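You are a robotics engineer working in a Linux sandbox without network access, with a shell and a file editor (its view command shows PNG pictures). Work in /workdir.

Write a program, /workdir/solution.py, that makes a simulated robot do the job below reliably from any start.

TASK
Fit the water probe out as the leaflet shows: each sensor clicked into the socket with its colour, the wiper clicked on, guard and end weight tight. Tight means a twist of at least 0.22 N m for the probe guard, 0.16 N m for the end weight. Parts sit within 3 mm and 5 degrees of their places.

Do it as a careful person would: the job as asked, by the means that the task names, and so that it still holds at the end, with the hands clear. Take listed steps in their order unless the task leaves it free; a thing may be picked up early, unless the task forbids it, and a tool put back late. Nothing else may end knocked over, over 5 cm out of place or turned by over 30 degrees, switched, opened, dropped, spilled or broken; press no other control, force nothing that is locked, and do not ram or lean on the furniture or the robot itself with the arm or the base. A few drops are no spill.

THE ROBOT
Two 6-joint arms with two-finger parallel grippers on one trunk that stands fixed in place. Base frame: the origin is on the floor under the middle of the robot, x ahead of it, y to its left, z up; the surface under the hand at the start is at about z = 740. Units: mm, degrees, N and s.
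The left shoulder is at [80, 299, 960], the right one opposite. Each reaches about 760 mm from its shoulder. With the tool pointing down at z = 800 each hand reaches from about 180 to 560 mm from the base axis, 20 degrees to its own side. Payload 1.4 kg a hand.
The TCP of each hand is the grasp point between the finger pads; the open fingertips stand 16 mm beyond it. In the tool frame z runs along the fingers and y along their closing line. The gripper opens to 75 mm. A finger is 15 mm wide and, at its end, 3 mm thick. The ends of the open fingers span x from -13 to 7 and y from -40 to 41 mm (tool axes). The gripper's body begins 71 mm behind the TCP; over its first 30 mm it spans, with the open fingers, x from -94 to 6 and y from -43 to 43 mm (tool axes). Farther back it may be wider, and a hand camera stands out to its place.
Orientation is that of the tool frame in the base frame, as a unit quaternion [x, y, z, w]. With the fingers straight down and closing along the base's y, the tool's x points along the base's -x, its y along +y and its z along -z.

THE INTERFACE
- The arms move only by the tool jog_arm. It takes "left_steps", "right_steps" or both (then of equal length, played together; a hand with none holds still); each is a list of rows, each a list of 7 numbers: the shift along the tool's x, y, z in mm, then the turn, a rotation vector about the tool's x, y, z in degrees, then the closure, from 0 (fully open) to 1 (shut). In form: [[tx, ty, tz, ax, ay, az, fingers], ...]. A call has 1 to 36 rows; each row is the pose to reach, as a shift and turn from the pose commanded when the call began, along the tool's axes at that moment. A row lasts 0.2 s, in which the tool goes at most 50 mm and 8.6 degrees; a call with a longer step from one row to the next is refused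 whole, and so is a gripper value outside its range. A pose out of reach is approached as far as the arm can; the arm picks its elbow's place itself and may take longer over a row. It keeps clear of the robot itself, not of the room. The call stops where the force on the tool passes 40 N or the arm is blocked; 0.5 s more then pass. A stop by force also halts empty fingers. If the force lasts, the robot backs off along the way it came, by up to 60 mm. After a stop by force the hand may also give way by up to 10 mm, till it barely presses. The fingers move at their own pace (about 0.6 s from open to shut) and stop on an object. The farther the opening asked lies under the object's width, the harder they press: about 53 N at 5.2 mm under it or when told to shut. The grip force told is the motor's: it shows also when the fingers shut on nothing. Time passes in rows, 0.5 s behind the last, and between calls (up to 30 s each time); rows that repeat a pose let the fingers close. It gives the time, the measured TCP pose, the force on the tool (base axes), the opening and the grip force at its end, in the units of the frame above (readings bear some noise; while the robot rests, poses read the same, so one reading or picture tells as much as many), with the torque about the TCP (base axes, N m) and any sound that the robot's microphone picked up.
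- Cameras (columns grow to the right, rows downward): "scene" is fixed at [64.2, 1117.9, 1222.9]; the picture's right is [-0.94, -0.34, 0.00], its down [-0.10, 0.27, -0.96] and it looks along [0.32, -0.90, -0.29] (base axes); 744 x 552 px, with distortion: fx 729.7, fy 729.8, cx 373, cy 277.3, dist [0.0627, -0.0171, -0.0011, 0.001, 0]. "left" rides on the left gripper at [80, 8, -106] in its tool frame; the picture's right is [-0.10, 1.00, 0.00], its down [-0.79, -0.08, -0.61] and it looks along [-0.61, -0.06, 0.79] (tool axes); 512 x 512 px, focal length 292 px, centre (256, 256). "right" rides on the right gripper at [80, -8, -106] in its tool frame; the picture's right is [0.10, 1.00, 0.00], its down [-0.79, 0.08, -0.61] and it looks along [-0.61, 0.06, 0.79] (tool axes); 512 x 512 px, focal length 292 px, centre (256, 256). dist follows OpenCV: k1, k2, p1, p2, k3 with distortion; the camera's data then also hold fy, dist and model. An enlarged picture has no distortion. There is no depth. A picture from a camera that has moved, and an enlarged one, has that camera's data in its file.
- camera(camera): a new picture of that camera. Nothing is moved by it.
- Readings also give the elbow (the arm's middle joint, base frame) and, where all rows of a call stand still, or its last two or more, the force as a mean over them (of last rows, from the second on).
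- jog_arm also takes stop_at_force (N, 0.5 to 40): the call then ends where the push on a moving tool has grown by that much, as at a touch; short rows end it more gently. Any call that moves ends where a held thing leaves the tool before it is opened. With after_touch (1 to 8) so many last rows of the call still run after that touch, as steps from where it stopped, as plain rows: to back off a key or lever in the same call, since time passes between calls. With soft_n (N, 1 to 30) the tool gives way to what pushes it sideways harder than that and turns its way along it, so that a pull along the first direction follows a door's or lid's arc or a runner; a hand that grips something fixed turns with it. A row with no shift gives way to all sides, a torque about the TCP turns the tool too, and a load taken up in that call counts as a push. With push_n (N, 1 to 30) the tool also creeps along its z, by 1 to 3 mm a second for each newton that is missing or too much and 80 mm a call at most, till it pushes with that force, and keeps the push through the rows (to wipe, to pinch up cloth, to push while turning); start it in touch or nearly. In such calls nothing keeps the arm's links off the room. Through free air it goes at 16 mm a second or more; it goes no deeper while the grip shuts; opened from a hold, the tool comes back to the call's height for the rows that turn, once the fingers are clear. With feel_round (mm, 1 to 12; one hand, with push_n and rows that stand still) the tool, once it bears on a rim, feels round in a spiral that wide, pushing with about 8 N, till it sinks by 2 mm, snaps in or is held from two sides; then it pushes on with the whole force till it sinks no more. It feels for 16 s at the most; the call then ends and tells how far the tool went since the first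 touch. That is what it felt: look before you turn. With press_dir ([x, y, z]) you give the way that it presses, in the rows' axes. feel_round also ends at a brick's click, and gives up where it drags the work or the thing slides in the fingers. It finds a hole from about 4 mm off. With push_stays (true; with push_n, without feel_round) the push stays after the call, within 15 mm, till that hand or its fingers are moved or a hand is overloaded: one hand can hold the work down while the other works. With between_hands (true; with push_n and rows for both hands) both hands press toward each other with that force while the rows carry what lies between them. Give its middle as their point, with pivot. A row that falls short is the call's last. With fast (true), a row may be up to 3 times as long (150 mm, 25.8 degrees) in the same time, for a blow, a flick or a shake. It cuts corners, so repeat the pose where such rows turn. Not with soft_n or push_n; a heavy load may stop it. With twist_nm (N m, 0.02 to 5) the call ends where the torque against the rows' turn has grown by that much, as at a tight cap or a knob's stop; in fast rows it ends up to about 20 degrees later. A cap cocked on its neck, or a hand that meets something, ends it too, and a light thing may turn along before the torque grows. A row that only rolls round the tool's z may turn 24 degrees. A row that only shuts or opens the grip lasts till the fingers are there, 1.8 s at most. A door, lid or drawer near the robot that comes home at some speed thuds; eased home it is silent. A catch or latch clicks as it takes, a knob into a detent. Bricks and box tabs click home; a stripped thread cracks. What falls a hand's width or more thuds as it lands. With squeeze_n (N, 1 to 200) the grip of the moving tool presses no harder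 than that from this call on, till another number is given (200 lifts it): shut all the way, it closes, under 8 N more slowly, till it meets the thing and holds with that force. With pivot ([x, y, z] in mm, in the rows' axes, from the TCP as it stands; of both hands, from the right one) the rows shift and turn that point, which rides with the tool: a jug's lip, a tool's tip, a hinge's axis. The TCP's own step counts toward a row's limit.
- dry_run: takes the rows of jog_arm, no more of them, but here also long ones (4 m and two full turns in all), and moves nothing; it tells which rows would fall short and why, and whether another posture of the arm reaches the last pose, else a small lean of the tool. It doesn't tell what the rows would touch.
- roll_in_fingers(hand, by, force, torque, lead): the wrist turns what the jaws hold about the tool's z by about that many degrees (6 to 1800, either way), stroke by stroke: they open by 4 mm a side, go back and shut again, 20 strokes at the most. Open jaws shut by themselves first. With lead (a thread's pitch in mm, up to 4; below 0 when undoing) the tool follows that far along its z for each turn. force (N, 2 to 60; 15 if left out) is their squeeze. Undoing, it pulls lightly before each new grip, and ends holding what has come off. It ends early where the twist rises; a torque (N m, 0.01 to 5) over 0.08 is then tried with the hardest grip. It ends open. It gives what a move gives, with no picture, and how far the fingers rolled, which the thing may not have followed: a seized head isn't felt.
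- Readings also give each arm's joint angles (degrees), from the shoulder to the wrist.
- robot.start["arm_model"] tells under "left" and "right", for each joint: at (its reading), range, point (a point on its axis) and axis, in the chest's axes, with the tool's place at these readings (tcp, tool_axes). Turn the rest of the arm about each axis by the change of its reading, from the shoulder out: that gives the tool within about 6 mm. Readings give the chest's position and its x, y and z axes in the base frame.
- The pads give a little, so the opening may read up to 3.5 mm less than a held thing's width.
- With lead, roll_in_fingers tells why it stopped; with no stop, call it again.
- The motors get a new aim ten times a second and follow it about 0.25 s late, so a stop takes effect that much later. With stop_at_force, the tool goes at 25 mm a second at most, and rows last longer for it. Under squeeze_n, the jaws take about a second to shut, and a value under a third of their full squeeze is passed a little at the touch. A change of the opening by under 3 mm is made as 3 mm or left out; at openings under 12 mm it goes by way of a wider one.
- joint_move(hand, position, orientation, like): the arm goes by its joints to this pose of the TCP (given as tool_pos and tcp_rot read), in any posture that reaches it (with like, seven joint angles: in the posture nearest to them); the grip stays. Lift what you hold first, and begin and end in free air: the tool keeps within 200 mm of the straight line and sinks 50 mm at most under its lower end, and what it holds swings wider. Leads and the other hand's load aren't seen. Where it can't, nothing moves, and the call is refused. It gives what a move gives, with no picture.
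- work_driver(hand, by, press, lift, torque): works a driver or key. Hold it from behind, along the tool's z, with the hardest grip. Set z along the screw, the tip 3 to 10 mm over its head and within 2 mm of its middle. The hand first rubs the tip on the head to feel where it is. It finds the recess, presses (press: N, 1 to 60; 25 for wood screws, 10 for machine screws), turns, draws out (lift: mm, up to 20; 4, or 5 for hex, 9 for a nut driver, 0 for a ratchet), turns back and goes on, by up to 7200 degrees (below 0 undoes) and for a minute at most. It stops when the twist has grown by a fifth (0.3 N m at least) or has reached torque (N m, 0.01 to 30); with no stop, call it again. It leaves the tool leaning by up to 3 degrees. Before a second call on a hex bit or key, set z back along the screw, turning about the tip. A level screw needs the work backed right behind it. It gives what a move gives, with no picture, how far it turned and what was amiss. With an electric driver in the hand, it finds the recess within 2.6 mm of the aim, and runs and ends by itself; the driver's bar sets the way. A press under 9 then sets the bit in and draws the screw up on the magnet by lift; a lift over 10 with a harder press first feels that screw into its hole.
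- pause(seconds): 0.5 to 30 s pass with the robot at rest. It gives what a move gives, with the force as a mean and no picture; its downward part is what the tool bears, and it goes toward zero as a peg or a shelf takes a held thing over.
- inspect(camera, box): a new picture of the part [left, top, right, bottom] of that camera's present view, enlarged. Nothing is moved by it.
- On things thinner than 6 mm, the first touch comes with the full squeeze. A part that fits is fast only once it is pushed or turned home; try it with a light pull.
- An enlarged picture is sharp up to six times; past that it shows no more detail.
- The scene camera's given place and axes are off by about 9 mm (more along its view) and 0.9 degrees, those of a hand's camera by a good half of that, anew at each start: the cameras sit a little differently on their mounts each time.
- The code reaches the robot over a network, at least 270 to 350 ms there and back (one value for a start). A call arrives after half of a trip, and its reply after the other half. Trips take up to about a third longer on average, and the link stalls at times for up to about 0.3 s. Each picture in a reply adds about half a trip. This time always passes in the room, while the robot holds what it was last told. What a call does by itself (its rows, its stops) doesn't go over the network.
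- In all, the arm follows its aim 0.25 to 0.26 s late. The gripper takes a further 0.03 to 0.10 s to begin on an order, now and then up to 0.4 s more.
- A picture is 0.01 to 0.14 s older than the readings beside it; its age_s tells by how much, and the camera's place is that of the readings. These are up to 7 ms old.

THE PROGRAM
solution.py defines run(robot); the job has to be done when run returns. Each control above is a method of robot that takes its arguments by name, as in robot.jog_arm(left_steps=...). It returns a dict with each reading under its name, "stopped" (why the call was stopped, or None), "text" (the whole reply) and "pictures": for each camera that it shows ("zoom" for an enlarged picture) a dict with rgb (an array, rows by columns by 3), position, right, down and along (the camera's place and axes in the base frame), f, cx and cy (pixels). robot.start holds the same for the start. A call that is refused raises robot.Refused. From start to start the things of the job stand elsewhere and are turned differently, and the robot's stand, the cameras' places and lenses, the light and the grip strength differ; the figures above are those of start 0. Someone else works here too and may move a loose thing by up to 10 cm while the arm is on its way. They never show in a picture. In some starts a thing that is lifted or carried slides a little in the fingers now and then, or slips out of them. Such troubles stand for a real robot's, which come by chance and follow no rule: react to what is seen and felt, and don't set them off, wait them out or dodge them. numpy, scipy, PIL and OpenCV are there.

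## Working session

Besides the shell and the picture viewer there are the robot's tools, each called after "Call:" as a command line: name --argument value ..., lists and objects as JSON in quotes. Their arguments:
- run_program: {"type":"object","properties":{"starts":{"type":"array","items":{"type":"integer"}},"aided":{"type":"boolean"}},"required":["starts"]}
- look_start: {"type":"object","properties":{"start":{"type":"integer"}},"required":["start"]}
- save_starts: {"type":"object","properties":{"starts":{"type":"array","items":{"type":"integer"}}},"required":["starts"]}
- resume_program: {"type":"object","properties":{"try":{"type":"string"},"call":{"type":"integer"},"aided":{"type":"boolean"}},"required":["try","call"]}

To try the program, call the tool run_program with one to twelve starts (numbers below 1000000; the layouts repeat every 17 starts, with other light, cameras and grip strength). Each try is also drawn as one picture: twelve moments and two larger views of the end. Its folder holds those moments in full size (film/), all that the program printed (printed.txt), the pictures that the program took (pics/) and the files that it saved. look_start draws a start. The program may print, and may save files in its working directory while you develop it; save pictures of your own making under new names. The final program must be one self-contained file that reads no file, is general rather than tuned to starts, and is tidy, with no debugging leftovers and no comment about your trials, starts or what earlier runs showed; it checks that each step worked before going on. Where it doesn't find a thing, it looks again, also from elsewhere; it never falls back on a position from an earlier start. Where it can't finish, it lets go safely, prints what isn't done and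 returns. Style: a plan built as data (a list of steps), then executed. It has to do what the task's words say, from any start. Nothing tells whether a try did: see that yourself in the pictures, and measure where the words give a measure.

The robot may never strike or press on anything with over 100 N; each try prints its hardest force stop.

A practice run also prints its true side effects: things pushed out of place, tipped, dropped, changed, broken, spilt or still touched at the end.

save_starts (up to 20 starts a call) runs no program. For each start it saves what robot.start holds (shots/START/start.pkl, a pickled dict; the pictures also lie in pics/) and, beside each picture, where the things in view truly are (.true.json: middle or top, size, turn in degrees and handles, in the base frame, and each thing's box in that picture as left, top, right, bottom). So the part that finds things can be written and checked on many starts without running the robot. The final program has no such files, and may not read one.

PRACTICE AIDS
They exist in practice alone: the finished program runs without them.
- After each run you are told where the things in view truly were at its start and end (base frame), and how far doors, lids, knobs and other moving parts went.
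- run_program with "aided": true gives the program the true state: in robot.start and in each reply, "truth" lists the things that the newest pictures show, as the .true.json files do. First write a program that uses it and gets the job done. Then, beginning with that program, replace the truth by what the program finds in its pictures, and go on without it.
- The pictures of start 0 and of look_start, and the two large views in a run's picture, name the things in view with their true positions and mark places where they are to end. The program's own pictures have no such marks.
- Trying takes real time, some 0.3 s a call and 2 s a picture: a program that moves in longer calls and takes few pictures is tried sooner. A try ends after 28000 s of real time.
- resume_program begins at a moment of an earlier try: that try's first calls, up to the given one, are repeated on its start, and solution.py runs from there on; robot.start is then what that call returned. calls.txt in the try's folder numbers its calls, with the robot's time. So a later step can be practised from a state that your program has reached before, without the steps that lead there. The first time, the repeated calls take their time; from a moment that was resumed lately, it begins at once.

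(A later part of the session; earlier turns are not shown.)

Call:
run_program --starts '[323,324,325,326,327,328,329,330,331,332,333,334]'

```text
start 323: the program ran to its end; ended at 976 s after 584 calls; force stops 0; side effects: none; picture: runs/089_start323/film.png
truly, at the start (base frame, mm): bumper ring middle [564.0, 150.0, 745.0], turned 98.0 degrees; green oxygen sensor middle [425.0, 318.0, 783.0], turned -117.0 degrees; blue acidity sensor middle [409.0, 286.0, 783.0], turned -117.0 degrees; yellow turbidity sensor middle [392.0, 254.0, 783.0], turned -117.0 degrees; red conductivity sensor middle [376.0, 222.0, 783.0], turned -117.0 degrees; wiper shaft middle [360.0, 190.0, 795.0], turned -117.0 degrees; wiper brush middle [338.0, 148.0, 780.0], turned -117.0 degrees; probe guard middle [498.0, -343.0, 769.0], turned -101.0 degrees; end weight middle [432.0, -19.0, 750.0], turned 49.0 degrees; sensor holder middle [382.0, 234.0, 765.0], turned -117.0 degrees; funnel lid middle [535.0, 505.0, 753.0], turned -90.0 degrees
truly, at the end (base frame, mm): bumper ring middle [510.0, 10.0, 830.0], turned 83.0 degrees; green oxygen sensor middle [522.0, -2.0, 877.0], turned -144.0 degrees; blue acidity sensor middle [498.0, 22.0, 877.0], turned -127.0 degrees; yellow turbidity sensor middle [522.0, 22.0, 877.0], turned -149.0 degrees; red conductivity sensor middle [498.0, -2.0, 877.0], turned -108.0 degrees; wiper shaft middle [510.0, 10.0, 889.0], turned -167.0 degrees; wiper brush middle [510.0, 3.0, 931.0], turned -89.0 degrees; probe guard middle [510.0, 10.0, 902.0], turned -147.0 degrees; end weight middle [510.0, 10.0, 971.0], turned 52.0 degrees; sensor holder middle [382.0, 235.0, 765.0], turned -117.0 degrees; silicone bung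 middle [470.0, 565.0, 753.0], turned -90.0 degrees
The probe guard is tight at 0.52 N m.
The end weight is tight at 0.63 N m.
The probe is fitted out.

start 324: the program ran to its end; ended at 1215 s after 692 calls; force stops 0; side effects: none; picture: runs/089_start324/film.png
truly, at the start (base frame, mm): bumper ring middle [406.0, -75.0, 745.0], turned -94.0 degrees; green oxygen sensor middle [581.0, 258.0, 783.0], turned -111.0 degrees; blue acidity sensor middle [568.0, 225.0, 783.0], turned -111.0 degrees; yellow turbidity sensor middle [555.0, 191.0, 783.0], turned -111.0 degrees; red conductivity sensor middle [542.0, 158.0, 783.0], turned -111.0 degrees; wiper shaft middle [529.0, 124.0, 795.0], turned -111.0 degrees; wiper brush middle [512.0, 81.0, 780.0], turned -111.0 degrees; probe guard middle [328.0, -255.0, 769.0], turned 126.0 degrees; end weight middle [666.0, -392.0, 750.0], turned -179.0 degrees; silicone bung middle [470.0, 465.0, 753.0], turned -90.0 degrees; filter funnel middle [540.0, 525.0, 779.0], turned -90.0 degrees; funnel lid middle [535.0, 405.0, 753.0], turned -90.0 degrees; suction flask middle [505.0, 647.0, 795.0], turned -90.0 degrees
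truly, at the end (base frame, mm): bumper ring middle [510.0, -90.0, 830.0], turned -108.0 degrees; green oxygen sensor middle [522.0, -102.0, 877.0], turned -145.0 degrees; blue acidity sensor middle [498.0, -79.0, 877.0], turned -148.0 degrees; yellow turbidity sensor middle [522.0, -79.0, 877.0], turned -171.0 degrees; red conductivity sensor middle [498.0, -102.0, 877.0], turned -118.0 degrees; wiper shaft middle [510.0, -90.0, 889.0], turned -151.0 degrees; wiper brush middle [510.0, -97.0, 931.0], turned -91.0 degrees; probe guard middle [510.0, -90.0, 902.0], turned -123.0 degrees; end weight middle [510.0, -90.0, 971.0], turned -144.0 degrees; silicone bung middle [470.0, 465.0, 753.0], turned -90.0 degrees
Trying again: the bumper ring is not where it was.
The probe guard is tight at 0.81 N m.
The end weight is tight at 0.45 N m.
The probe is fitted out.

start 325: the program ran to its end; ended at 976 s after 576 calls; force stops 0; side effects: none; picture: runs/089_start325/film.png
truly, at the start (base frame, mm): bumper ring middle [405.0, -367.0, 745.0], turned 98.0 degrees; green oxygen sensor middle [593.0, 307.0, 783.0], turned -117.0 degrees; blue acidity sensor middle [577.0, 274.0, 783.0], turned -117.0 degrees; yellow turbidity sensor middle [561.0, 242.0, 783.0], turned -117.0 degrees; red conductivity sensor middle [545.0, 210.0, 783.0], turned -117.0 degrees; wiper shaft middle [529.0, 178.0, 795.0], turned -117.0 degrees; wiper brush middle [508.0, 136.0, 780.0], turned -117.0 degrees; probe guard middle [535.0, -234.0, 769.0], turned -64.0 degrees; end weight middle [439.0, -75.0, 750.0], turned -114.0 degrees; silicone bung middle [520.0, 565.0, 753.0], turned -90.0 degrees; funnel lid middle [585.0, 505.0, 753.0], turned -90.0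 degrees; filter funnel middle [590.0, 625.0, 779.0], turned -90.0 degrees
truly, at the end (base frame, mm): bumper ring middle [560.0, 10.0, 830.0], turned 164.0 degrees; green oxygen sensor middle [572.0, -2.0, 877.0], turned -137.0 degrees; blue acidity sensor middle [548.0, 21.0, 877.0], turned -150.0 degrees; yellow turbidity sensor middle [572.0, 21.0, 877.0], turned -180.0 degrees; red conductivity sensor middle [548.0, -2.0, 877.0], turned -118.0 degrees; wiper shaft middle [560.0, 10.0, 889.0], turned -133.0 degrees; wiper brush middle [560.0, 3.0, 931.0], turned -91.0 degrees; probe guard middle [560.0, 10.0, 902.0], turned -172.0 degrees; end weight middle [560.0, 10.0, 971.0], turned -99.0 degrees
The probe guard is tight at 0.56 N m.
The end weight is tight at 0.42 N m.
The probe is fitted out.

start 326: the program ran to its end; ended at 1114 s after 639 calls; force stops 0; side effects: none; picture: runs/089_start326/film.png
truly, at the start (base frame, mm): bumper ring middle [357.0, -27.0, 745.0], turned -64.0 degrees; green oxygen sensor middle [531.0, 251.0, 783.0], turned -112.0 degrees; blue acidity sensor middle [517.0, 217.0, 783.0], turned -112.0 degrees; yellow turbidity sensor middle [504.0, 184.0, 783.0], turned -112.0 degrees; red conductivity sensor middle [490.0, 150.0, 783.0], turned -112.0 degrees; wiper shaft middle [477.0, 117.0, 795.0], turned -112.0 degrees; wiper brush middle [459.0, 74.0, 780.0], turned -112.0 degrees; probe guard middle [627.0, -101.0, 769.0], turned 145.0 degrees; end weight middle [450.0, -197.0, 750.0], turned -59.0 degrees; silicone bung middle [470.0, 515.0, 753.0], turned -90.0 degrees; filter funnel middle [540.0, 575.0, 779.0], turned -90.0 degrees; funnel lid middle [535.0, 455.0, 753.0], turned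 -90.0 degrees; suction flask middle [505.0, 698.0, 795.0], turned -90.0 degrees; sensor holder middle [496.0, 163.0, 765.0], turned -112.0 degrees
truly, at the end (base frame, mm): bumper ring middle [510.0, -40.0, 830.0], turned -74.0 degrees; green oxygen sensor middle [522.0, -52.0, 877.0], turned -146.0 degrees; blue acidity sensor middle [498.0, -28.0, 877.0], turned -148.0 degrees; yellow turbidity sensor middle [522.0, -28.0, 877.0], turned -168.0 degrees; red conductivity sensor middle [498.0, -52.0, 877.0], turned -115.0 degrees; wiper shaft middle [510.0, -40.0, 889.0], turned -162.0 degrees; wiper brush middle [510.0, -47.0, 931.0], turned -92.0 degrees; probe guard middle [510.0, -40.0, 902.0], turned -152.0 degrees; end weight middle [510.0, -40.0, 971.0], turned -46.0 degrees; silicone bung middle [470.0, 515.0, 753.0], turned -90.0 degrees
The probe guard is tight at 0.76 N m.
The end weight is tight at 0.61 N m.
The probe is fitted out.

start 327: the program ran to its end; ended at 1071 s after 592 calls; force stops 0; side effects: none; picture: runs/089_start327/film.png
truly, at the start (base frame, mm): bumper ring middle [523.0, -282.0, 745.0], turned 63.0 degrees; green oxygen sensor middle [500.0, 262.0, 783.0], turned -103.0 degrees; blue acidity sensor middle [492.0, 227.0, 783.0], turned -103.0 degrees; yellow turbidity sensor middle [484.0, 192.0, 783.0], turned -103.0 degrees; red conductivity sensor middle [476.0, 157.0, 783.0], turned -103.0 degrees; wiper shaft middle [468.0, 122.0, 795.0], turned -103.0 degrees; wiper brush middle [457.0, 76.0, 780.0], turned -103.0 degrees; probe guard middle [540.0, -150.0, 769.0], turned 82.0 degrees; end weight middle [657.0, -3.0, 750.0], turned 26.0 degrees; silicone bung middle [520.0, 615.0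, 753.0], turned -90.0 degrees; sensor holder middle [479.0, 170.0, 765.0], turned -103.0 degrees; funnel lid middle [585.0, 555.0, 753.0], turned -90.0 degrees
truly, at the end (base frame, mm): bumper ring middle [560.0, 60.0, 830.0], turned 104.0 degrees; green oxygen sensor middle [572.0, 48.0, 877.0], turned -125.0 degrees; blue acidity sensor middle [548.0, 71.0, 877.0], turned -138.0 degrees; yellow turbidity sensor middle [572.0, 71.0, 877.0], turned -163.0 degrees; red conductivity sensor middle [548.0, 48.0, 877.0], turned -102.0 degrees; wiper shaft middle [560.0, 60.0, 889.0], turned -77.0 degrees; wiper brush middle [560.0, 53.0, 931.0], turned -89.0 degrees; probe guard middle [560.0, 60.0, 902.0], turned -138.0 degrees; end weight middle [560.0, 60.0, 971.0], turned 24.0 degrees
The probe guard is tight at 0.97 N m.
The end weight is tight at 0.43 N m.
The probe is fitted out.

start 328: the program ran to its end; ended at 1155 s after 695 calls; force stops 0; side effects: none; picture: runs/089_start328/film.png
truly, at the start (base frame, mm): bumper ring middle [458.0, -236.0, 745.0], turned -123.0 degrees; green oxygen sensor middle [442.0, 296.0, 783.0], turned -103.0 degrees; blue acidity sensor middle [433.0, 261.0, 783.0], turned -103.0 degrees; yellow turbidity sensor middle [425.0, 226.0, 783.0], turned -103.0 degrees; red conductivity sensor middle [417.0, 191.0, 783.0], turned -103.0 degrees; wiper shaft middle [408.0, 156.0, 795.0], turned -103.0 degrees; wiper brush middle [398.0, 110.0, 780.0], turned -103.0 degrees; probe guard middle [618.0, 14.0, 769.0], turned 42.0 degrees; end weight middle [491.0, -87.0, 750.0], turned -93.0 degrees; silicone bung middle [470.0, 665.0, 753.0], turned -90.0 degrees; sensor holder middle [420.0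, 204.0, 765.0], turned -103.0 degrees; funnel lid middle [535.0, 605.0, 753.0], turned -90.0 degrees; filter funnel middle [540.0, 725.0, 779.0], turned -90.0 degrees
truly, at the end (base frame, mm): bumper ring middle [510.0, 109.0, 830.0], turned -95.0 degrees; green oxygen sensor middle [522.0, 98.0, 877.0], turned -130.0 degrees; blue acidity sensor middle [498.0, 121.0, 877.0], turned -146.0 degrees; yellow turbidity sensor middle [522.0, 121.0, 877.0], turned -168.0 degrees; red conductivity sensor middle [498.0, 98.0, 877.0], turned -102.0 degrees; wiper shaft middle [510.0, 110.0, 889.0], turned -76.0 degrees; wiper brush middle [510.0, 103.0, 931.0], turned -91.0 degrees; probe guard middle [510.0, 110.0, 902.0], turned 64.0 degrees; end weight middle [510.0, 110.0, 971.0], turned -80.0 degrees
Trying again: the probe guard is not where it was.
The probe guard is tight at 0.47 N m.
The end weight is tight at 0.52 N m.
The probe is fitted out.

start 329: the program ran to its end; ended at 1264 s after 713 calls; force stops 0; side effects: none; picture: runs/089_start329/film.png
truly, at the start (base frame, mm): bumper ring middle [664.0, 9.0, 745.0], turned 36.0 degrees; green oxygen sensor middle [432.0, 258.0, 783.0], turned -77.0 degrees; blue acidity sensor middle [440.0, 223.0, 783.0], turned -77.0 degrees; yellow turbidity sensor middle [448.0, 188.0, 783.0], turned -77.0 degrees; red conductivity sensor middle [456.0, 153.0, 783.0], turned -77.0 degrees; wiper shaft middle [464.0, 117.0, 795.0], turned -77.0 degrees; wiper brush middle [474.0, 72.0, 780.0], turned -77.0 degrees; probe guard middle [489.0, -191.0, 769.0], turned -167.0 degrees; end weight middle [525.0, -362.0, 750.0], turned -115.0 degrees; silicone bung middle [520.0, 515.0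, 753.0], turned -90.0 degrees; sensor holder middle [453.0, 166.0, 765.0], turned -77.0 degrees; funnel lid middle [585.0, 455.0, 753.0], turned -90.0 degrees; filter funnel middle [590.0, 575.0, 779.0], turned -90.0 degrees
truly, at the end (base frame, mm): bumper ring middle [559.0, -40.0, 830.0], turned 13.0 degrees; green oxygen sensor middle [572.0, -52.0, 877.0], turned -108.0 degrees; blue acidity sensor middle [548.0, -29.0, 877.0], turned -114.0 degrees; yellow turbidity sensor middle [572.0, -29.0, 877.0], turned -133.0 degrees; red conductivity sensor middle [548.0, -52.0, 877.0], turned -77.0 degrees; wiper shaft middle [560.0, -40.0, 889.0], turned -126.0 degrees; wiper brush middle [560.0, -47.0, 931.0], turned -91.0 degrees; probe guard middle [560.0, -40.0, 902.0], turned -166.0 degrees; end weight middle [560.0, -40.0, 971.0], turned -73.0 degrees
Trying again: the probe guard slipped out of the fingers.
The probe guard is tight at 0.50 N m.
The end weight is tight at 0.49 N m.
The probe is fitted out.

start 330: the program ran to its end; ended at 1114 s after 612 calls; force stops 0; side effects: none; picture: runs/089_start330/film.png
truly, at the start (base frame, mm): bumper ring middle [422.0, -287.0, 745.0], turned 90.0 degrees; green oxygen sensor middle [511.0, 294.0, 783.0], turned -108.0 degrees; blue acidity sensor middle [500.0, 260.0, 783.0], turned -108.0 degrees; yellow turbidity sensor middle [488.0, 225.0, 783.0], turned -108.0 degrees; red conductivity sensor middle [477.0, 191.0, 783.0], turned -108.0 degrees; wiper shaft middle [466.0, 157.0, 795.0], turned -108.0 degrees; wiper brush middle [451.0, 113.0, 780.0], turned -108.0 degrees; probe guard middle [592.0, -256.0, 769.0], turned 77.0 degrees; end weight middle [380.0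, -189.0, 750.0], turned -82.0 degrees; silicone bung middle [470.0, 565.0, 753.0], turned -90.0 degrees; funnel lid middle [535.0, 505.0, 753.0], turned -90.0 degrees; filter funnel middle [540.0, 625.0, 779.0], turned -90.0 degrees; sensor holder middle [481.0, 205.0, 765.0], turned -108.0 degrees; suction flask middle [505.0, 747.0, 795.0], turned -90.0 degrees
truly, at the end (base frame, mm): bumper ring middle [509.0, 10.0, 830.0], turned 127.0 degrees; green oxygen sensor middle [522.0, -2.0, 877.0], turned -143.0 degrees; blue acidity sensor middle [498.0, 21.0, 877.0], turned -149.0 degrees; yellow turbidity sensor middle [522.0, 21.0, 877.0], turned -175.0 degrees; red conductivity sensor middle [498.0, -2.0, 877.0], turned -113.0 degrees; wiper shaft middle [510.0, 10.0, 889.0], turned -87.0 degrees; wiper brush middle [510.0, 3.0, 931.0], turned -91.0 degrees; probe guard middle [510.0, 10.0, 902.0], turned -149.0 degrees; end weight middle [510.0, 10.0, 971.0], turned -57.0 degrees; silicone bung middle [470.0, 565.0, 753.0], turned -90.0 degrees
The probe guard is tight at 0.64 N m.
Trying again: the end weight is not where it was.
The end weight is tight at 0.43 N m.
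The probe is fitted out.

start 331: the program ran to its end; ended at 1192 s after 699 calls; force stops 0; side effects: none; picture: runs/089_start331/film.png
truly, at the start (base frame, mm): bumper ring middle [401.0, 19.0, 745.0], turned -25.0 degrees; green oxygen sensor middle [421.0, 316.0, 783.0], turned -94.0 degrees; blue acidity sensor middle [419.0, 280.0, 783.0], turned -94.0 degrees; yellow turbidity sensor middle [416.0, 244.0, 783.0], turned -94.0 degrees; red conductivity sensor middle [414.0, 208.0, 783.0], turned -94.0 degrees; wiper shaft middle [411.0, 172.0, 795.0], turned -94.0 degrees; wiper brush middle [408.0, 126.0, 780.0], turned -94.0 degrees; probe guard middle [360.0, -226.0, 769.0], turned 165.0 degrees; end weight middle [560.0, -245.0, 750.0], turned 71.0 degrees; sensor holder middle [415.0, 222.0, 765.0], turned -94.0 degrees; probe leaflet middle [704.0, 75.0, 873.0], turned -84.0 degrees
truly, at the end (base frame, mm): bumper ring middle [510.0, 9.0, 830.0], turned -40.0 degrees; green oxygen sensor middle [522.0, -2.0, 877.0], turned -136.0 degrees; blue acidity sensor middle [498.0, 21.0, 877.0], turned -91.0 degrees; yellow turbidity sensor middle [522.0, 21.0, 877.0], turned -149.0 degrees; red conductivity sensor middle [498.0, -2.0, 877.0], turned -97.0 degrees; wiper shaft middle [510.0, 10.0, 889.0], turned -77.0 degrees; wiper brush middle [510.0, 3.0, 931.0], turned -90.0 degrees; probe guard middle [510.0, 10.0, 902.0], turned -140.0 degrees; end weight middle [510.0, 10.0, 971.0], turned 100.0 degrees; silicone bung middle [470.0, 565.0, 753.0], turned -90.0 degrees; sensor holder middle [415.0, 222.0, 765.0], turned -94.0 degrees
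Trying again: the probe guard is not on the probe.
The probe guard is tight at 0.57 N m.
The end weight is tight at 0.70 N m.
The probe is fitted out.

start 332: the program ran to its end; ended at 1100 s after 662 calls; force stops 0; side effects: none; picture: runs/089_start332/film.png
truly, at the start (base frame, mm): bumper ring middle [387.0, -39.0, 745.0], turned 122.0 degrees; green oxygen sensor middle [452.0, 284.0, 783.0], turned -129.0 degrees; blue acidity sensor middle [429.0, 256.0, 783.0], turned -129.0 degrees; yellow turbidity sensor middle [407.0, 228.0, 783.0], turned -129.0 degrees; red conductivity sensor middle [384.0, 200.0, 783.0], turned -129.0 degrees; wiper shaft middle [361.0, 172.0, 795.0], turned -129.0 degrees; wiper brush middle [332.0, 136.0, 780.0], turned -129.0 degrees; probe guard middle [550.0, -159.0, 769.0], turned -170.0 degrees; end weight middle [622.0, 64.0, 750.0], turned 3.0 degrees; sensor holder middle [393.0, 211.0, 765.0], turned -129.0 degrees
truly, at the end (base frame, mm): bumper ring middle [510.0, 110.0, 830.0], turned 140.0 degrees; green oxygen sensor middle [522.0, 98.0, 877.0], turned -155.0 degrees; blue acidity sensor middle [498.0, 122.0, 877.0], turned -169.0 degrees; yellow turbidity sensor middle [522.0, 122.0, 877.0], turned 178.0 degrees; red conductivity sensor middle [498.0, 98.0, 877.0], turned -127.0 degrees; wiper shaft middle [510.0, 110.0, 889.0], turned -106.0 degrees; wiper brush middle [510.0, 103.0, 931.0], turned -89.0 degrees; probe guard middle [510.0, 110.0, 902.0], turned -132.0 degrees; end weight middle [510.0, 110.0, 971.0], turned -7.0 degrees; sensor holder middle [392.0, 211.0, 765.0], turned -129.0 degrees
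The probe guard is tight at 0.56 N m.
The end weight is tight at 0.56 N m.
The probe is fitted out.

start 333: the program ran to its end; ended at 1075 s after 657 calls; force stops 2, the hardest at 40 N; side effects: none; picture: runs/089_start333/film.png
truly, at the start (base frame, mm): bumper ring middle [528.0, 7.0, 745.0], turned 142.0 degrees; green oxygen sensor middle [302.0, 602.0, 783.0], turned -67.0 degrees; blue acidity sensor middle [316.0, 569.0, 783.0], turned -67.0 degrees; yellow turbidity sensor middle [330.0, 536.0, 783.0], turned -67.0 degrees; red conductivity sensor middle [344.0, 502.0, 783.0], turned -67.0 degrees; wiper shaft middle [357.0, 469.0, 795.0], turned -67.0 degrees; wiper brush middle [376.0, 426.0, 780.0], turned -67.0 degrees; probe guard middle [556.0, 227.0, 769.0], turned -156.0 degrees; end weight middle [512.0, 433.0, 750.0], turned -138.0 degrees; sensor holder middle [338.0, 515.0, 765.0], turned -67.0 degrees; probe leaflet middle [700.0, 493.0, 873.0], turned -46.0 degrees
truly, at the end (base frame, mm): bumper ring middle [424.0, 296.0, 830.0], turned 169.0 degrees; green oxygen sensor middle [441.0, 297.0, 877.0], turned -121.0 degrees; blue acidity sensor middle [408.0, 297.0, 877.0], turned -122.0 degrees; yellow turbidity sensor middle [424.0, 314.0, 877.0], turned -135.0 degrees; red conductivity sensor middle [424.0, 280.0, 877.0], turned -78.0 degrees; wiper shaft middle [424.0, 297.0, 889.0], turned -141.0 degrees; wiper brush middle [429.0, 292.0, 931.0], turned -47.0 degrees; probe guard middle [424.0, 297.0, 902.0], turned -154.0 degrees; end weight middle [424.0, 297.0, 971.0], turned -157.0 degrees; sensor holder middle [338.0, 516.0, 765.0], turned -67.0 degrees
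The probe guard is tight at 0.62 N m.
The end weight is tight at 0.55 N m.
The probe is fitted out.

start 334: the program ran to its end; ended at 1084 s after 650 calls; force stops 0; side effects: none; picture: runs/089_start334/film.png
truly, at the start (base frame, mm): bumper ring middle [686.0, -13.0, 745.0], turned 112.0 degrees; green oxygen sensor middle [550.0, 300.0, 783.0], turned -123.0 degrees; blue acidity sensor middle [530.0, 270.0, 783.0], turned -123.0 degrees; yellow turbidity sensor middle [510.0, 240.0, 783.0], turned -123.0 degrees; red conductivity sensor middle [491.0, 210.0, 783.0], turned -123.0 degrees; wiper shaft middle [471.0, 180.0, 795.0], turned -123.0 degrees; wiper brush middle [445.0, 141.0, 780.0], turned -123.0 degrees; probe guard middle [526.0, -207.0, 769.0], turned 173.0 degrees; end weight middle [420.0, -316.0, 750.0], turned -10.0 degrees; silicone bung middle [520.0, 515.0, 753.0], turned -90.0 degrees; filter funnel middle [590.0, 575.0, 779.0], turned -90.0 degrees; funnel lid middle [585.0, 455.0, 753.0], turned -90.0 degrees; sensor holder middle [498.0, 222.0, 765.0], turned -123.0 degrees; suction flask middle [555.0, 697.0, 795.0], turned -90.0 degrees
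truly, at the end (base frame, mm): bumper ring middle [560.0, -41.0, 830.0], turned 100.0 degrees; green oxygen sensor middle [572.0, -52.0, 877.0], turned -163.0 degrees; blue acidity sensor middle [548.0, -29.0, 877.0], turned -163.0 degrees; yellow turbidity sensor middle [572.0, -29.0, 877.0], turned 172.0 degrees; red conductivity sensor middle [548.0, -52.0, 877.0], turned -126.0 degrees; wiper shaft middle [560.0, -40.0, 889.0], turned -166.0 degrees; wiper brush middle [560.0, -47.0, 931.0], turned -91.0 degrees; probe guard middle [560.0, -40.0, 902.0], turned -152.0 degrees; end weight middle [560.0, -40.0, 971.0], turned 19.0 degrees
The probe guard is tight at 0.57 N m.
The end weight is tight at 0.60 N m.
The probe is fitted out.
```

```bash
cd /workdir && ls runs/089_start329 && head -5 runs/089_start329/calls.txt | cut -c1-300 && for s in 323 324 325 326 327 328 329 330 331 332 333 334; do echo "== $s"; grep -n -i -E "thud|crack|pop|stopped|force stop|left the" runs/089_start$s/calls.txt | cut -c1-200 | head -6; done; cat verdict.py | head -40
```

```text
calls.txt
film
film.png
pics
printed.txt
solution.py
1 2.0 s jog_arm
2 2.4 s inspect
3 5.2 s jog_arm
4 5.6 s inspect
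5 8.5 s jog_arm
== 323
== 324
== 325
== 326
== 327
== 328
== 329
== 330
== 331
== 332
== 333
== 334
"""per-run verdict from the last truth logged (aided dev runs)"""
import sys,glob,re
for d in sorted(sum((glob.glob(f'/workdir/runs/{p}_*') for p in sys.argv[1:]),[])):
    s=open(d+'/say.txt').read(); p=open(d+'/printed.txt').read().strip().split('\n')
    low=re.findall(r'lowered (\S+) (\S+)',s); circ=sum(r!='0' for _,r in low)
    print(d[14:],'| circles',circ,'pulls',s.count('] pull'),'presses',len(re.findall(r'\] press 4 ',s)),'pop',len(re.findall(r'\bpop',s)),'thud',s.count('thud'),'|',' / '.join(p)[:230])
```

View /workdir/runs/089_start329/film.png

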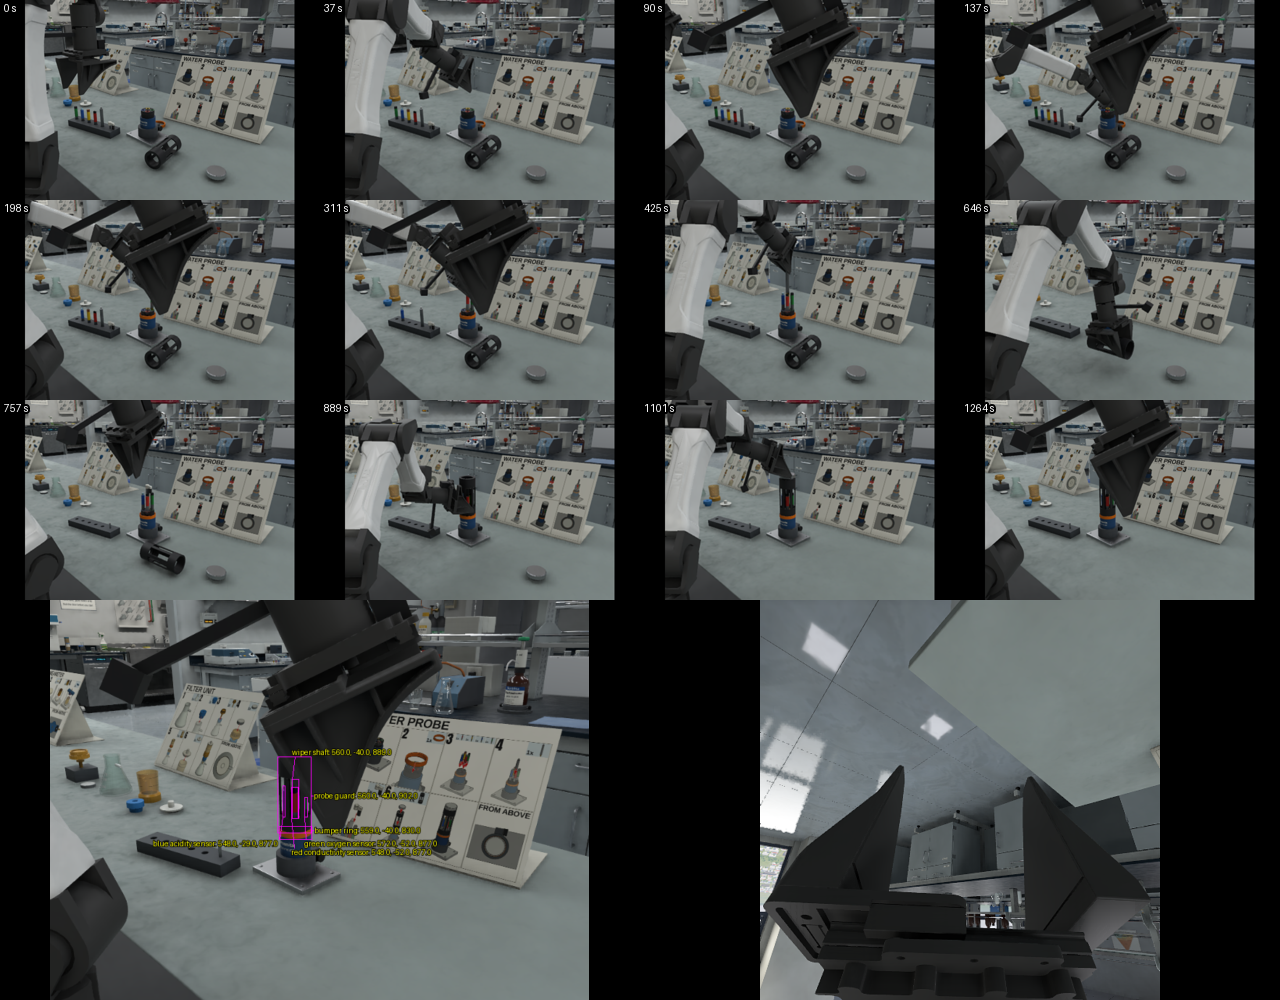

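View /workdir/runs/089_start331/film.png

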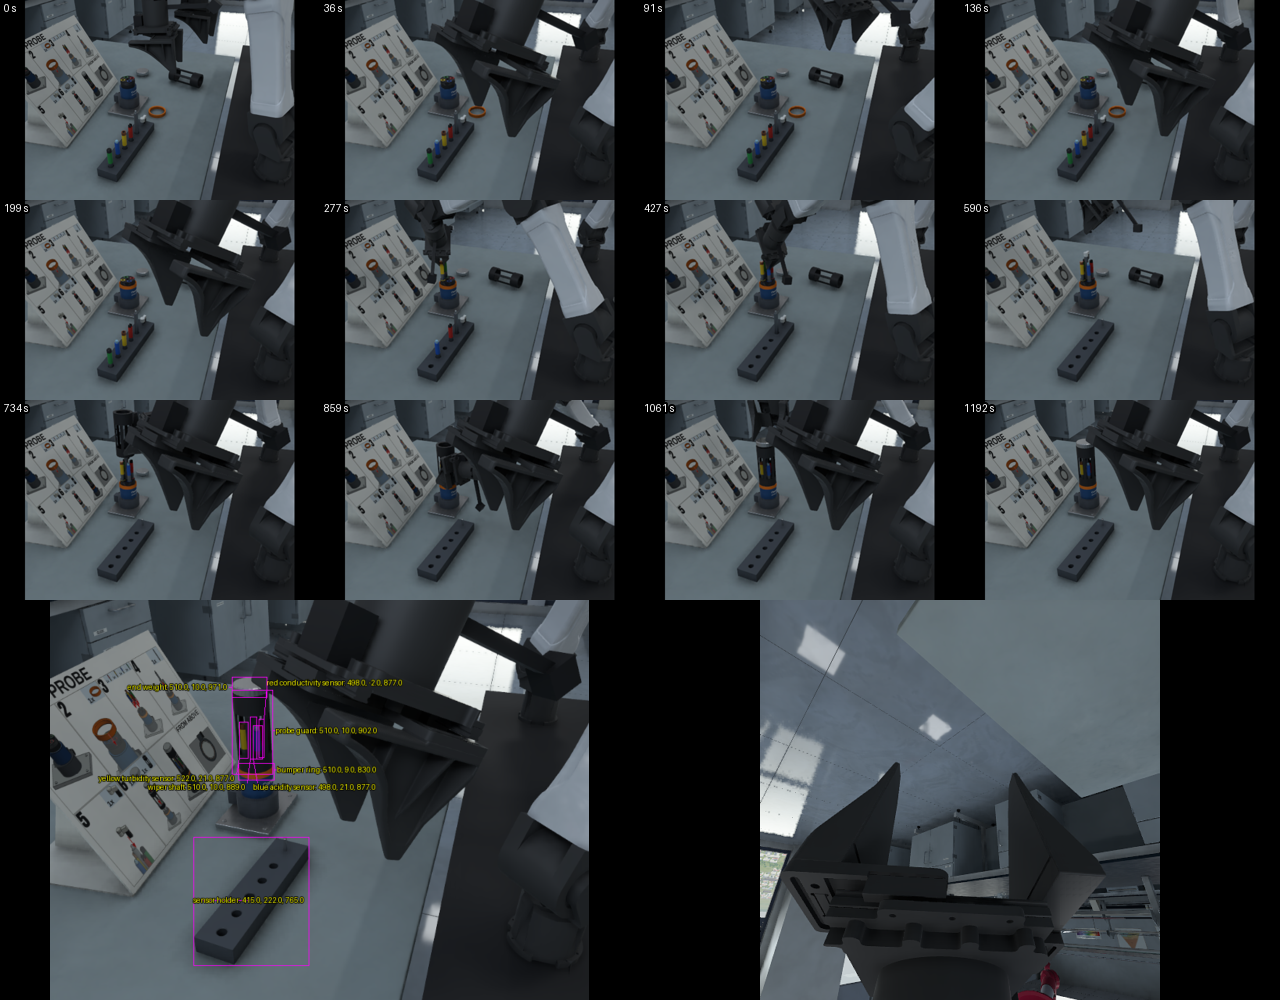

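View /workdir/runs/089_start333/film.png

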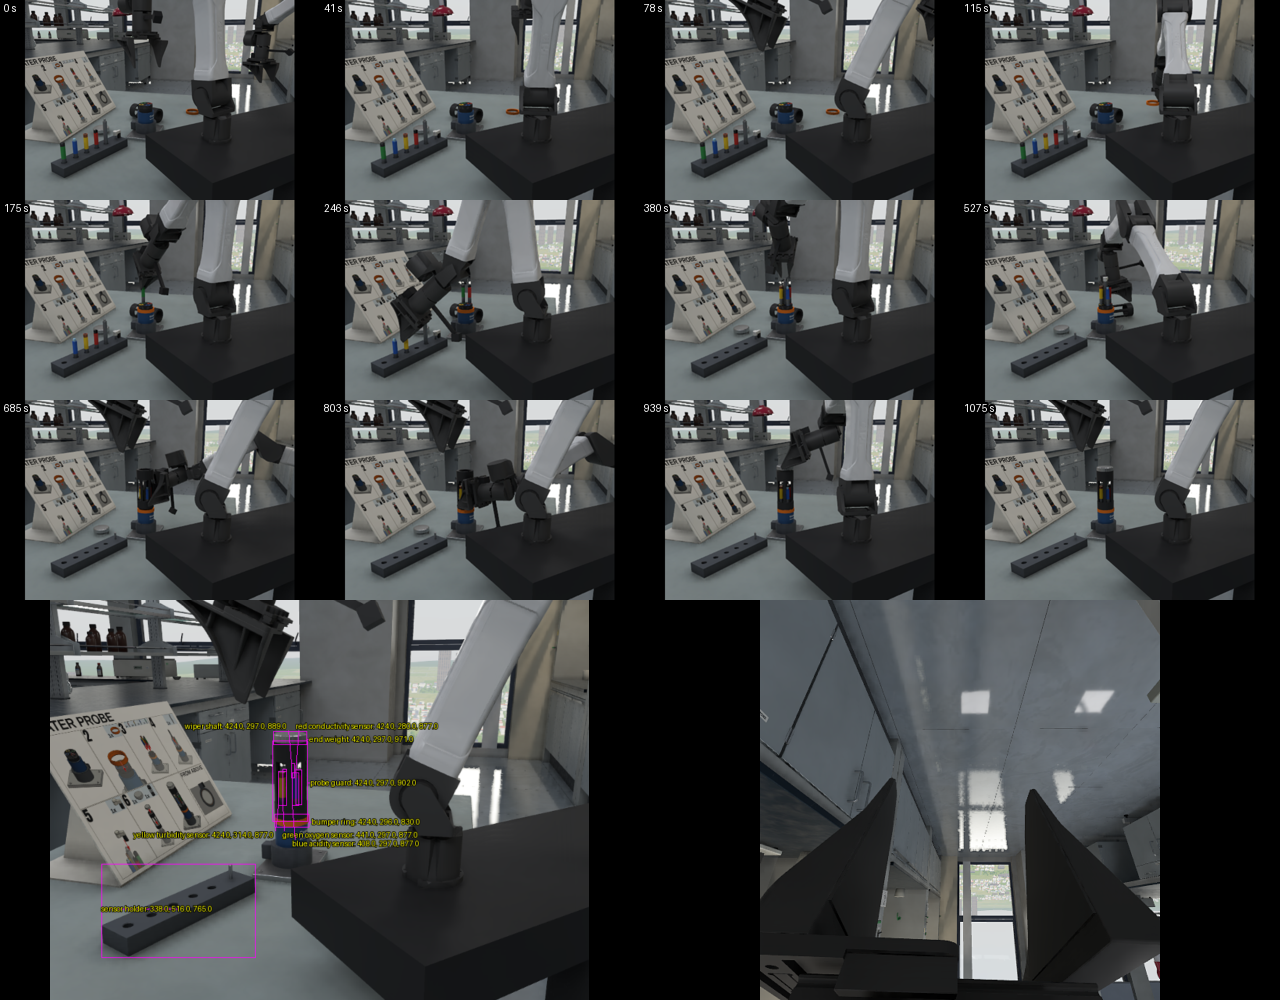

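Call:
run_program --starts '[335,336,337,338,339]'

```text
start 335: the program ran to its end; ended at 1074 s after 640 calls; force stops 2, the hardest at 44 N; side effects: none; picture: runs/090_start335/film.png
truly, at the start (base frame, mm): bumper ring middle [451.0, -437.0, 745.0], turned -137.0 degrees; green oxygen sensor middle [459.0, 266.0, 783.0], turned -92.0 degrees; blue acidity sensor middle [458.0, 230.0, 783.0], turned -92.0 degrees; yellow turbidity sensor middle [457.0, 194.0, 783.0], turned -92.0 degrees; red conductivity sensor middle [455.0, 158.0, 783.0], turned -92.0 degrees; wiper shaft middle [454.0, 122.0, 795.0], turned -92.0 degrees; wiper brush middle [452.0, 75.0, 780.0], turned -92.0 degrees; probe guard middle [602.0, -227.0, 769.0], turned 50.0 degrees; end weight middle [447.0, -314.0, 750.0], turned -51.0 degrees; silicone bung middle [520.0, 515.0, 753.0], turned -90.0 degrees; funnel lid middle [585.0, 455.0, 753.0], turned -90.0 degrees; sensor holder middle [456.0, 172.0, 765.0], turned -92.0 degrees; filter funnel middle [590.0, 575.0, 779.0], turned -90.0 degrees; suction flask middle [555.0, 697.0, 795.0], turned -90.0 degrees
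truly, at the end (base frame, mm): bumper ring middle [560.0, -40.0, 830.0], turned -88.0 degrees; green oxygen sensor middle [572.0, -52.0, 877.0], turned -121.0 degrees; blue acidity sensor middle [548.0, -29.0, 877.0], turned -120.0 degrees; yellow turbidity sensor middle [572.0, -29.0, 877.0], turned -146.0 degrees; red conductivity sensor middle [548.0, -52.0, 877.0], turned -93.0 degrees; wiper shaft middle [560.0, -40.0, 889.0], turned -134.0 degrees; wiper brush middle [560.0, -47.0, 931.0], turned -90.0 degrees; probe guard middle [560.0, -40.0, 902.0], turned -94.0 degrees; end weight middle [560.0, -40.0, 971.0], turned -26.0 degrees
Trying again: the blue sensor has not clicked in.
The probe guard is tight at 0.49 N m.
The end weight is tight at 0.59 N m.
The probe is fitted out.

start 336: the program ran to its end; ended at 973 s after 555 calls; force stops 0; side effects: none; picture: runs/090_start336/film.png
truly, at the start (base frame, mm): bumper ring middle [342.0, 104.0, 745.0], turned -58.0 degrees; green oxygen sensor middle [490.0, 345.0, 783.0], turned -86.0 degrees; blue acidity sensor middle [492.0, 309.0, 783.0], turned -86.0 degrees; yellow turbidity sensor middle [495.0, 273.0, 783.0], turned -86.0 degrees; red conductivity sensor middle [497.0, 237.0, 783.0], turned -86.0 degrees; wiper shaft middle [500.0, 201.0, 795.0], turned -86.0 degrees; wiper brush middle [503.0, 155.0, 780.0], turned -86.0 degrees; probe guard middle [601.0, -195.0, 769.0], turned 76.0 degrees; end weight middle [623.0, -9.0, 750.0], turned -38.0 degrees; sensor holder middle [496.0, 251.0, 765.0], turned -86.0 degrees
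truly, at the end (base frame, mm): bumper ring middle [510.0, 60.0, 830.0], turned -69.0 degrees; green oxygen sensor middle [522.0, 48.0, 877.0], turned -122.0 degrees; blue acidity sensor middle [498.0, 71.0, 877.0], turned -131.0 degrees; yellow turbidity sensor middle [522.0, 71.0, 877.0], turned -155.0 degrees; red conductivity sensor middle [498.0, 48.0, 877.0], turned -96.0 degrees; wiper shaft middle [510.0, 60.0, 889.0], turned -76.0 degrees; wiper brush middle [510.0, 53.0, 931.0], turned -91.0 degrees; probe guard middle [510.0, 60.0, 902.0], turned -173.0 degrees; end weight middle [510.0, 60.0, 971.0], turned -24.0 degrees
The probe guard is tight at 0.78 N m.
The end weight is tight at 0.51 N m.
The probe is fitted out.

start 337: the program ran to its end; ended at 1072 s after 670 calls; force stops 1, the hardest at 42 N; side effects: none; picture: runs/090_start337/film.png
truly, at the start (base frame, mm): bumper ring middle [624.0, 99.0, 745.0], turned -109.0 degrees; green oxygen sensor middle [327.0, 582.0, 783.0], turned -45.0 degrees; blue acidity sensor middle [353.0, 556.0, 783.0], turned -45.0 degrees; yellow turbidity sensor middle [378.0, 531.0, 783.0], turned -45.0 degrees; red conductivity sensor middle [404.0, 505.0, 783.0], turned -45.0 degrees; wiper shaft middle [429.0, 480.0, 795.0], turned -45.0 degrees; wiper brush middle [462.0, 447.0, 780.0], turned -45.0 degrees; probe guard middle [568.0, 272.0, 769.0], turned 107.0 degrees; end weight middle [318.0, 211.0, 750.0], turned 52.0 degrees; sensor holder middle [394.0, 515.0, 765.0], turned -45.0 degrees; probe leaflet middle [626.0, 589.0, 873.0], turned -34.0 degrees
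truly, at the end (base frame, mm): bumper ring middle [424.0, 367.0, 830.0], turned -80.0 degrees; green oxygen sensor middle [441.0, 368.0, 877.0], turned -80.0 degrees; blue acidity sensor middle [408.0, 368.0, 877.0], turned -74.0 degrees; yellow turbidity sensor middle [424.0, 384.0, 877.0], turned -103.0 degrees; red conductivity sensor middle [424.0, 351.0, 877.0], turned -50.0 degrees; wiper shaft middle [424.0, 368.0, 889.0], turned -31.0 degrees; wiper brush middle [429.0, 363.0, 931.0], turned -46.0 degrees; probe guard middle [424.0, 368.0, 902.0], turned 123.0 degrees; end weight middle [424.0, 368.0, 971.0], turned 141.0 degrees; sensor holder middle [394.0, 515.0, 765.0], turned -45.0 degrees; funnel lid middle [92.0, 735.0, 753.0], turned -45.0 degrees
Trying again: the blue sensor has not clicked in.
The probe guard is tight at 0.49 N m.
The end weight is tight at 0.71 N m.
The probe is fitted out.

start 338: the program ran to its end; ended at 1182 s after 681 calls; force stops 0; side effects: none; picture: runs/090_start338/film.png
truly, at the start (base frame, mm): bumper ring middle [580.0, -181.0, 745.0], turned -71.0 degrees; green oxygen sensor middle [436.0, 372.0, 783.0], turned -59.0 degrees; blue acidity sensor middle [455.0, 341.0, 783.0], turned -59.0 degrees; yellow turbidity sensor middle [474.0, 310.0, 783.0], turned -59.0 degrees; red conductivity sensor middle [493.0, 279.0, 783.0], turned -59.0 degrees; wiper shaft middle [511.0, 249.0, 795.0], turned -59.0 degrees; wiper brush middle [536.0, 209.0, 780.0], turned -59.0 degrees; probe guard middle [611.0, -53.0, 769.0], turned 21.0 degrees; end weight middle [371.0, -285.0, 750.0], turned -47.0 degrees; silicone bung middle [520.0, 615.0, 753.0], turned -90.0 degrees; sensor holder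 middle [485.0, 291.0, 765.0], turned -59.0 degrees; funnel lid middle [585.0, 555.0, 753.0], turned -90.0 degrees
truly, at the end (base frame, mm): bumper ring middle [560.0, 60.0, 830.0], turned -49.0 degrees; green oxygen sensor middle [572.0, 48.0, 877.0], turned -95.0 degrees; blue acidity sensor middle [548.0, 71.0, 877.0], turned -110.0 degrees; yellow turbidity sensor middle [572.0, 71.0, 877.0], turned -141.0 degrees; red conductivity sensor middle [548.0, 48.0, 877.0], turned -70.0 degrees; wiper shaft middle [560.0, 60.0, 889.0], turned -49.0 degrees; wiper brush middle [560.0, 53.0, 931.0], turned -90.0 degrees; probe guard middle [560.0, 60.0, 902.0], turned 164.0 degrees; end weight middle [560.0, 60.0, 971.0], turned -14.0 degrees
Trying again: the probe guard is not where it was.
The probe guard is tight at 0.49 N m.
The end weight is tight at 0.60 N m.
The probe is fitted out.

start 339: the program ran to its end; ended at 1054 s after 600 calls; force stops 0; side effects: none; picture: runs/090_start339/film.png
truly, at the start (base frame, mm): bumper ring middle [603.0, -249.0, 745.0], turned 18.0 degrees; green oxygen sensor middle [437.0, 287.0, 783.0], turned -82.0 degrees; blue acidity sensor middle [442.0, 251.0, 783.0], turned -82.0 degrees; yellow turbidity sensor middle [447.0, 215.0, 783.0], turned -82.0 degrees; red conductivity sensor middle [451.0, 180.0, 783.0], turned -82.0 degrees; wiper shaft middle [456.0, 144.0, 795.0], turned -82.0 degrees; wiper brush middle [462.0, 98.0, 780.0], turned -82.0 degrees; probe guard middle [424.0, -241.0, 769.0], turned 57.0 degrees; end weight middle [527.0, -431.0, 750.0], turned -124.0 degrees; silicone bung middle [520.0, 515.0, 753.0], turned -90.0 degrees; sensor holder middle [450.0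, 194.0, 765.0], turned -82.0 degrees; funnel lid middle [585.0, 455.0, 753.0], turned -90.0 degrees; filter funnel middle [590.0, 575.0, 779.0], turned -90.0 degrees; suction flask middle [555.0, 697.0, 795.0], turned -90.0 degrees
truly, at the end (base frame, mm): bumper ring middle [560.0, -40.0, 830.0], turned 36.0 degrees; green oxygen sensor middle [572.0, -52.0, 877.0], turned -116.0 degrees; blue acidity sensor middle [548.0, -29.0, 877.0], turned -122.0 degrees; yellow turbidity sensor middle [572.0, -29.0, 877.0], turned -143.0 degrees; red conductivity sensor middle [548.0, -52.0, 877.0], turned -89.0 degrees; wiper shaft middle [560.0, -40.0, 889.0], turned -135.0 degrees; wiper brush middle [560.0, -47.0, 931.0], turned -90.0 degrees; probe guard middle [560.0, -40.0, 902.0], turned -155.0 degrees; end weight middle [560.0, -40.0, 971.0], turned -84.0 degrees
The probe guard is tight at 0.88 N m.
The end weight is tight at 0.78 N m.
The probe is fitted out.
```

```bash
cd /workdir && cmp solution.py final_v6.py && echo same; sed -n 1,30p solution.py; grep -n -i -E "DEV|truth|open\(|pickle|say\(|note\(|dump|trial run|start [0-9]|debug|todo|earlier" solution.py; grep -n "#" solution.py | cut -c1-140; tail -48 solution.py
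```

```text
same
"""Fits out the water probe as its leaflet shows: bumper ring, four sensors, wiper shaft, brush, guard and end weight.

Every thing is found and measured by fitting the outline of its shape to pictures from the hands' cameras. The fixed
probe serves as the landmark by which the soft arms learn how they truly stand. The plan is at the end of the file.
"""

import collections
import contextlib
import copy
import functools
import itertools

import cv2
import numpy as np
from scipy.sparse.csgraph import dijkstra
from scipy.spatial import ConvexHull
from scipy.spatial.transform import Rotation


# ------------------------------------------------------------------ geometry
# A pose is a 4 x 4 matrix; lengths are in mm and angles in degrees.

EX, EY, UP = np.eye(3)


def vec(*values):
    return np.array(values, float)


def norm(v):
20:# ------------------------------------------------------------------ geometry
21:# A pose is a 4 x 4 matrix; lengths are in mm and angles in degrees.
121:# ------------------------------------------------------------------ shapes
122:# A shape holds the edges that a camera can see of a thing, points on its plain faces, and the solids that hide
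123:# or block.
124:# An edge's cue is the colour that its inner side has more of; without a cue any contrast counts.
308:# ------------------------------------------------------------------ the kit
309:# Every part has its origin at the foot of its axis, with z up as it is fitted.
422:# ------------------------------------------------------------------ fitting shapes to pictures
717:# ------------------------------------------------------------------ arms
977:# ------------------------------------------------------------------ moving among the things
1082:# ------------------------------------------------------------------ the things and how they are handled
1200:# ------------------------------------------------------------------ finding the things
1457:# ------------------------------------------------------------------ choosing hands and grips
1580:# ------------------------------------------------------------------ picking up and putting down
1763:# ------------------------------------------------------------------ fitting the parts
2133:# ------------------------------------------------------------------ the job
            with contextlib.suppress(Trouble):
                self.drive(hand, lookout(hand, 50))


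# ------------------------------------------------------------------ the job

ATTEMPTS = 6
Step = collections.namedtuple("Step", "part action")


def make_plan(probe):
    """The leaflet's steps, for the probe at this pose. Far sockets are filled before near ones."""
    sensors = sorted(SENSORS, key=lambda name: -norm((probe @ KINDS[name].seat)[:3, 3] - arm_base(1)))
    return [Step(RING, Fitter.slip_on),
            *(Step(sensor, Fitter.click_in) for sensor in sensors),
            Step(SHAFT, Fitter.click_in),
            Step(BRUSH, Fitter.click_in),
            Step(GUARD, Fitter.screw_on),
            Step(WEIGHT, Fitter.screw_on)]


def carry_out(bench, step):
    """Does one step of the plan, taking it up again from where things stand if its checks fail."""
    for attempt in range(1, ATTEMPTS + 1):
        try:
            bench.get_free(afresh=attempt == 4)
            if step.part not in bench.things and all(hand.load != step.part for hand in bench.hands):
                bench.find_again(step.part)
            step.action(bench, step.part)
            return bench.tick_off(step.part)
        except Trouble as trouble:
            if attempt == ATTEMPTS:
                raise
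            print(f"Trying again: {trouble}.")


def run(robot):
    bench = Fitter(robot)
    try:
        bench.get_bearings()
        bench.search(LOOSE)
        for step in make_plan(bench.things[PROBE].pose):
            carry_out(bench, step)
    except Exception as trouble:
        print(f"Stopped: {trouble}.")
    bench.stand_back()
    left = [name for name in PARTS if name not in bench.fitted]
    print(f"Not done: {', '.join(left)}." if left else "The probe is fitted out.")
```

```bash
cd /workdir && cat mont.py | head -30; ls runs/090_start335/pics | grep png | wc -l; ls runs/090_start335/pics | grep png | sed -n '100,200p' | tr '\n' ' '; echo; grep -v -E "jog_arm$|inspect$|pause$" runs/090_start335/calls.txt | head; grep -v -E "jog_arm$|inspect$|pause$" runs/090_start337/calls.txt | head
```

```text
import sys
from PIL import Image, ImageDraw
def mont(files,out,cols=3,sz=None):
    ims=[Image.open(f).convert('RGB') for f in files]
    if sz: ims=[i.resize((int(i.width*sz/max(i.size)),int(i.height*sz/max(i.size))),Image.LANCZOS) for i in ims]
    w=max(i.width for i in ims);h=max(i.height for i in ims)
    rows=(len(ims)+cols-1)//cols
    M=Image.new('RGB',(w*cols,h*rows))
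    for k,i in enumerate(ims):
        M.paste(i,((k%cols)*w,(k//cols)*h))
        pass
    M.save(out)
if __name__=='__main__':
    out=sys.argv[1];cols=int(sys.argv[2]);sz=int(sys.argv[3])
    mont(sys.argv[4:],out,cols,sz or None)
211
263_zoom.png 265_zoom.png 267_zoom.png 269_zoom.png 271_zoom.png 274_zoom.png 275_zoom.png 278_zoom.png 280_zoom.png 282_zoom.png 284_zoom.png 286_zoom.png 289_zoom.png 290_zoom.png 293_zoom.png 297_zoom.png 299_zoom.png 301_zoom.png 307_zoom.png 310_zoom.png 312_zoom.png 314_zoom.png 320_zoom.png 322_zoom.png 324_zoom.png 326_zoom.png 329_zoom.png 331_zoom.png 333_zoom.png 337_zoom.png 341_zoom.png 343_zoom.png 349_zoom.png 351_zoom.png 353_zoom.png 355_zoom.png 357_zoom.png 359_zoom.png 362_zoom.png 369_zoom.png 375_zoom.png 377_zoom.png 382_zoom.png 385_zoom.png 387_zoom.png 389_zoom.png 391_zoom.png 393_zoom.png 395_zoom.png 397_zoom.png 401_zoom.png 405_zoom.png 407_zoom.png 413_zoom.png 415_zoom.png 417_zoom.png 419_zoom.png 425_zoom.png 429_zoom.png 430_zoom.png 432_zoom.png 434_zoom.png 436_zoom.png 438_zoom.png 440_zoom.png 445_zoom.png 447_zoom.png 450_zoom.png 452_zoom.png 459_zoom.png 462_zoom.png 463_zoom.png 465_zoom.png 466_zoom.png 472_zoom.png 473_zoom.png 476_zoom.png 477_zoom.png 479_zoom.png 480_zoom.png 485_zoom.png 501_zoom.png 508_zoom.png 516_zoom.png 524_zoom.png 533_zoom.png 540_zoom.png 548_zoom.png 555_zoom.png 562_zoom.png 571_zoom.png 581_zoom.png 584_zoom.png 586_zoom.png 591_zoom.png 594_zoom.png 596_zoom.png 598_zoom.png 600_zoom.png 602_zoom.png 605_zoom.png 
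```

```bash
cd /workdir && P=runs/090_start335/pics; Q=runs/090_start337/pics; A=$(ls $P/*zoom.png | sed -n '62,120p' | awk 'NR%5==0'); B=$(ls $Q/*zoom.png | sed -n '62,120p' | awk 'NR%5==0'); echo $A | tr ' ' '\n' | xargs -n1 basename | tr '\n' ' '; echo; echo $B | tr ' ' '\n' | xargs -n1 basename | tr '\n' ' '; python3 mont.py tmp/blue_retry.png 6 260 $A $B
```

```text
172_zoom.png 190_zoom.png 204_zoom.png 217_zoom.png 235_zoom.png 250_zoom.png 260_zoom.png 271_zoom.png 282_zoom.png 293_zoom.png 310_zoom.png 
154_zoom.png 171_zoom.png 185_zoom.png 204_zoom.png 218_zoom.png 235_zoom.png 250_zoom.png 261_zoom.png 277_zoom.png 290_zoom.png 303_zoom.png 
```

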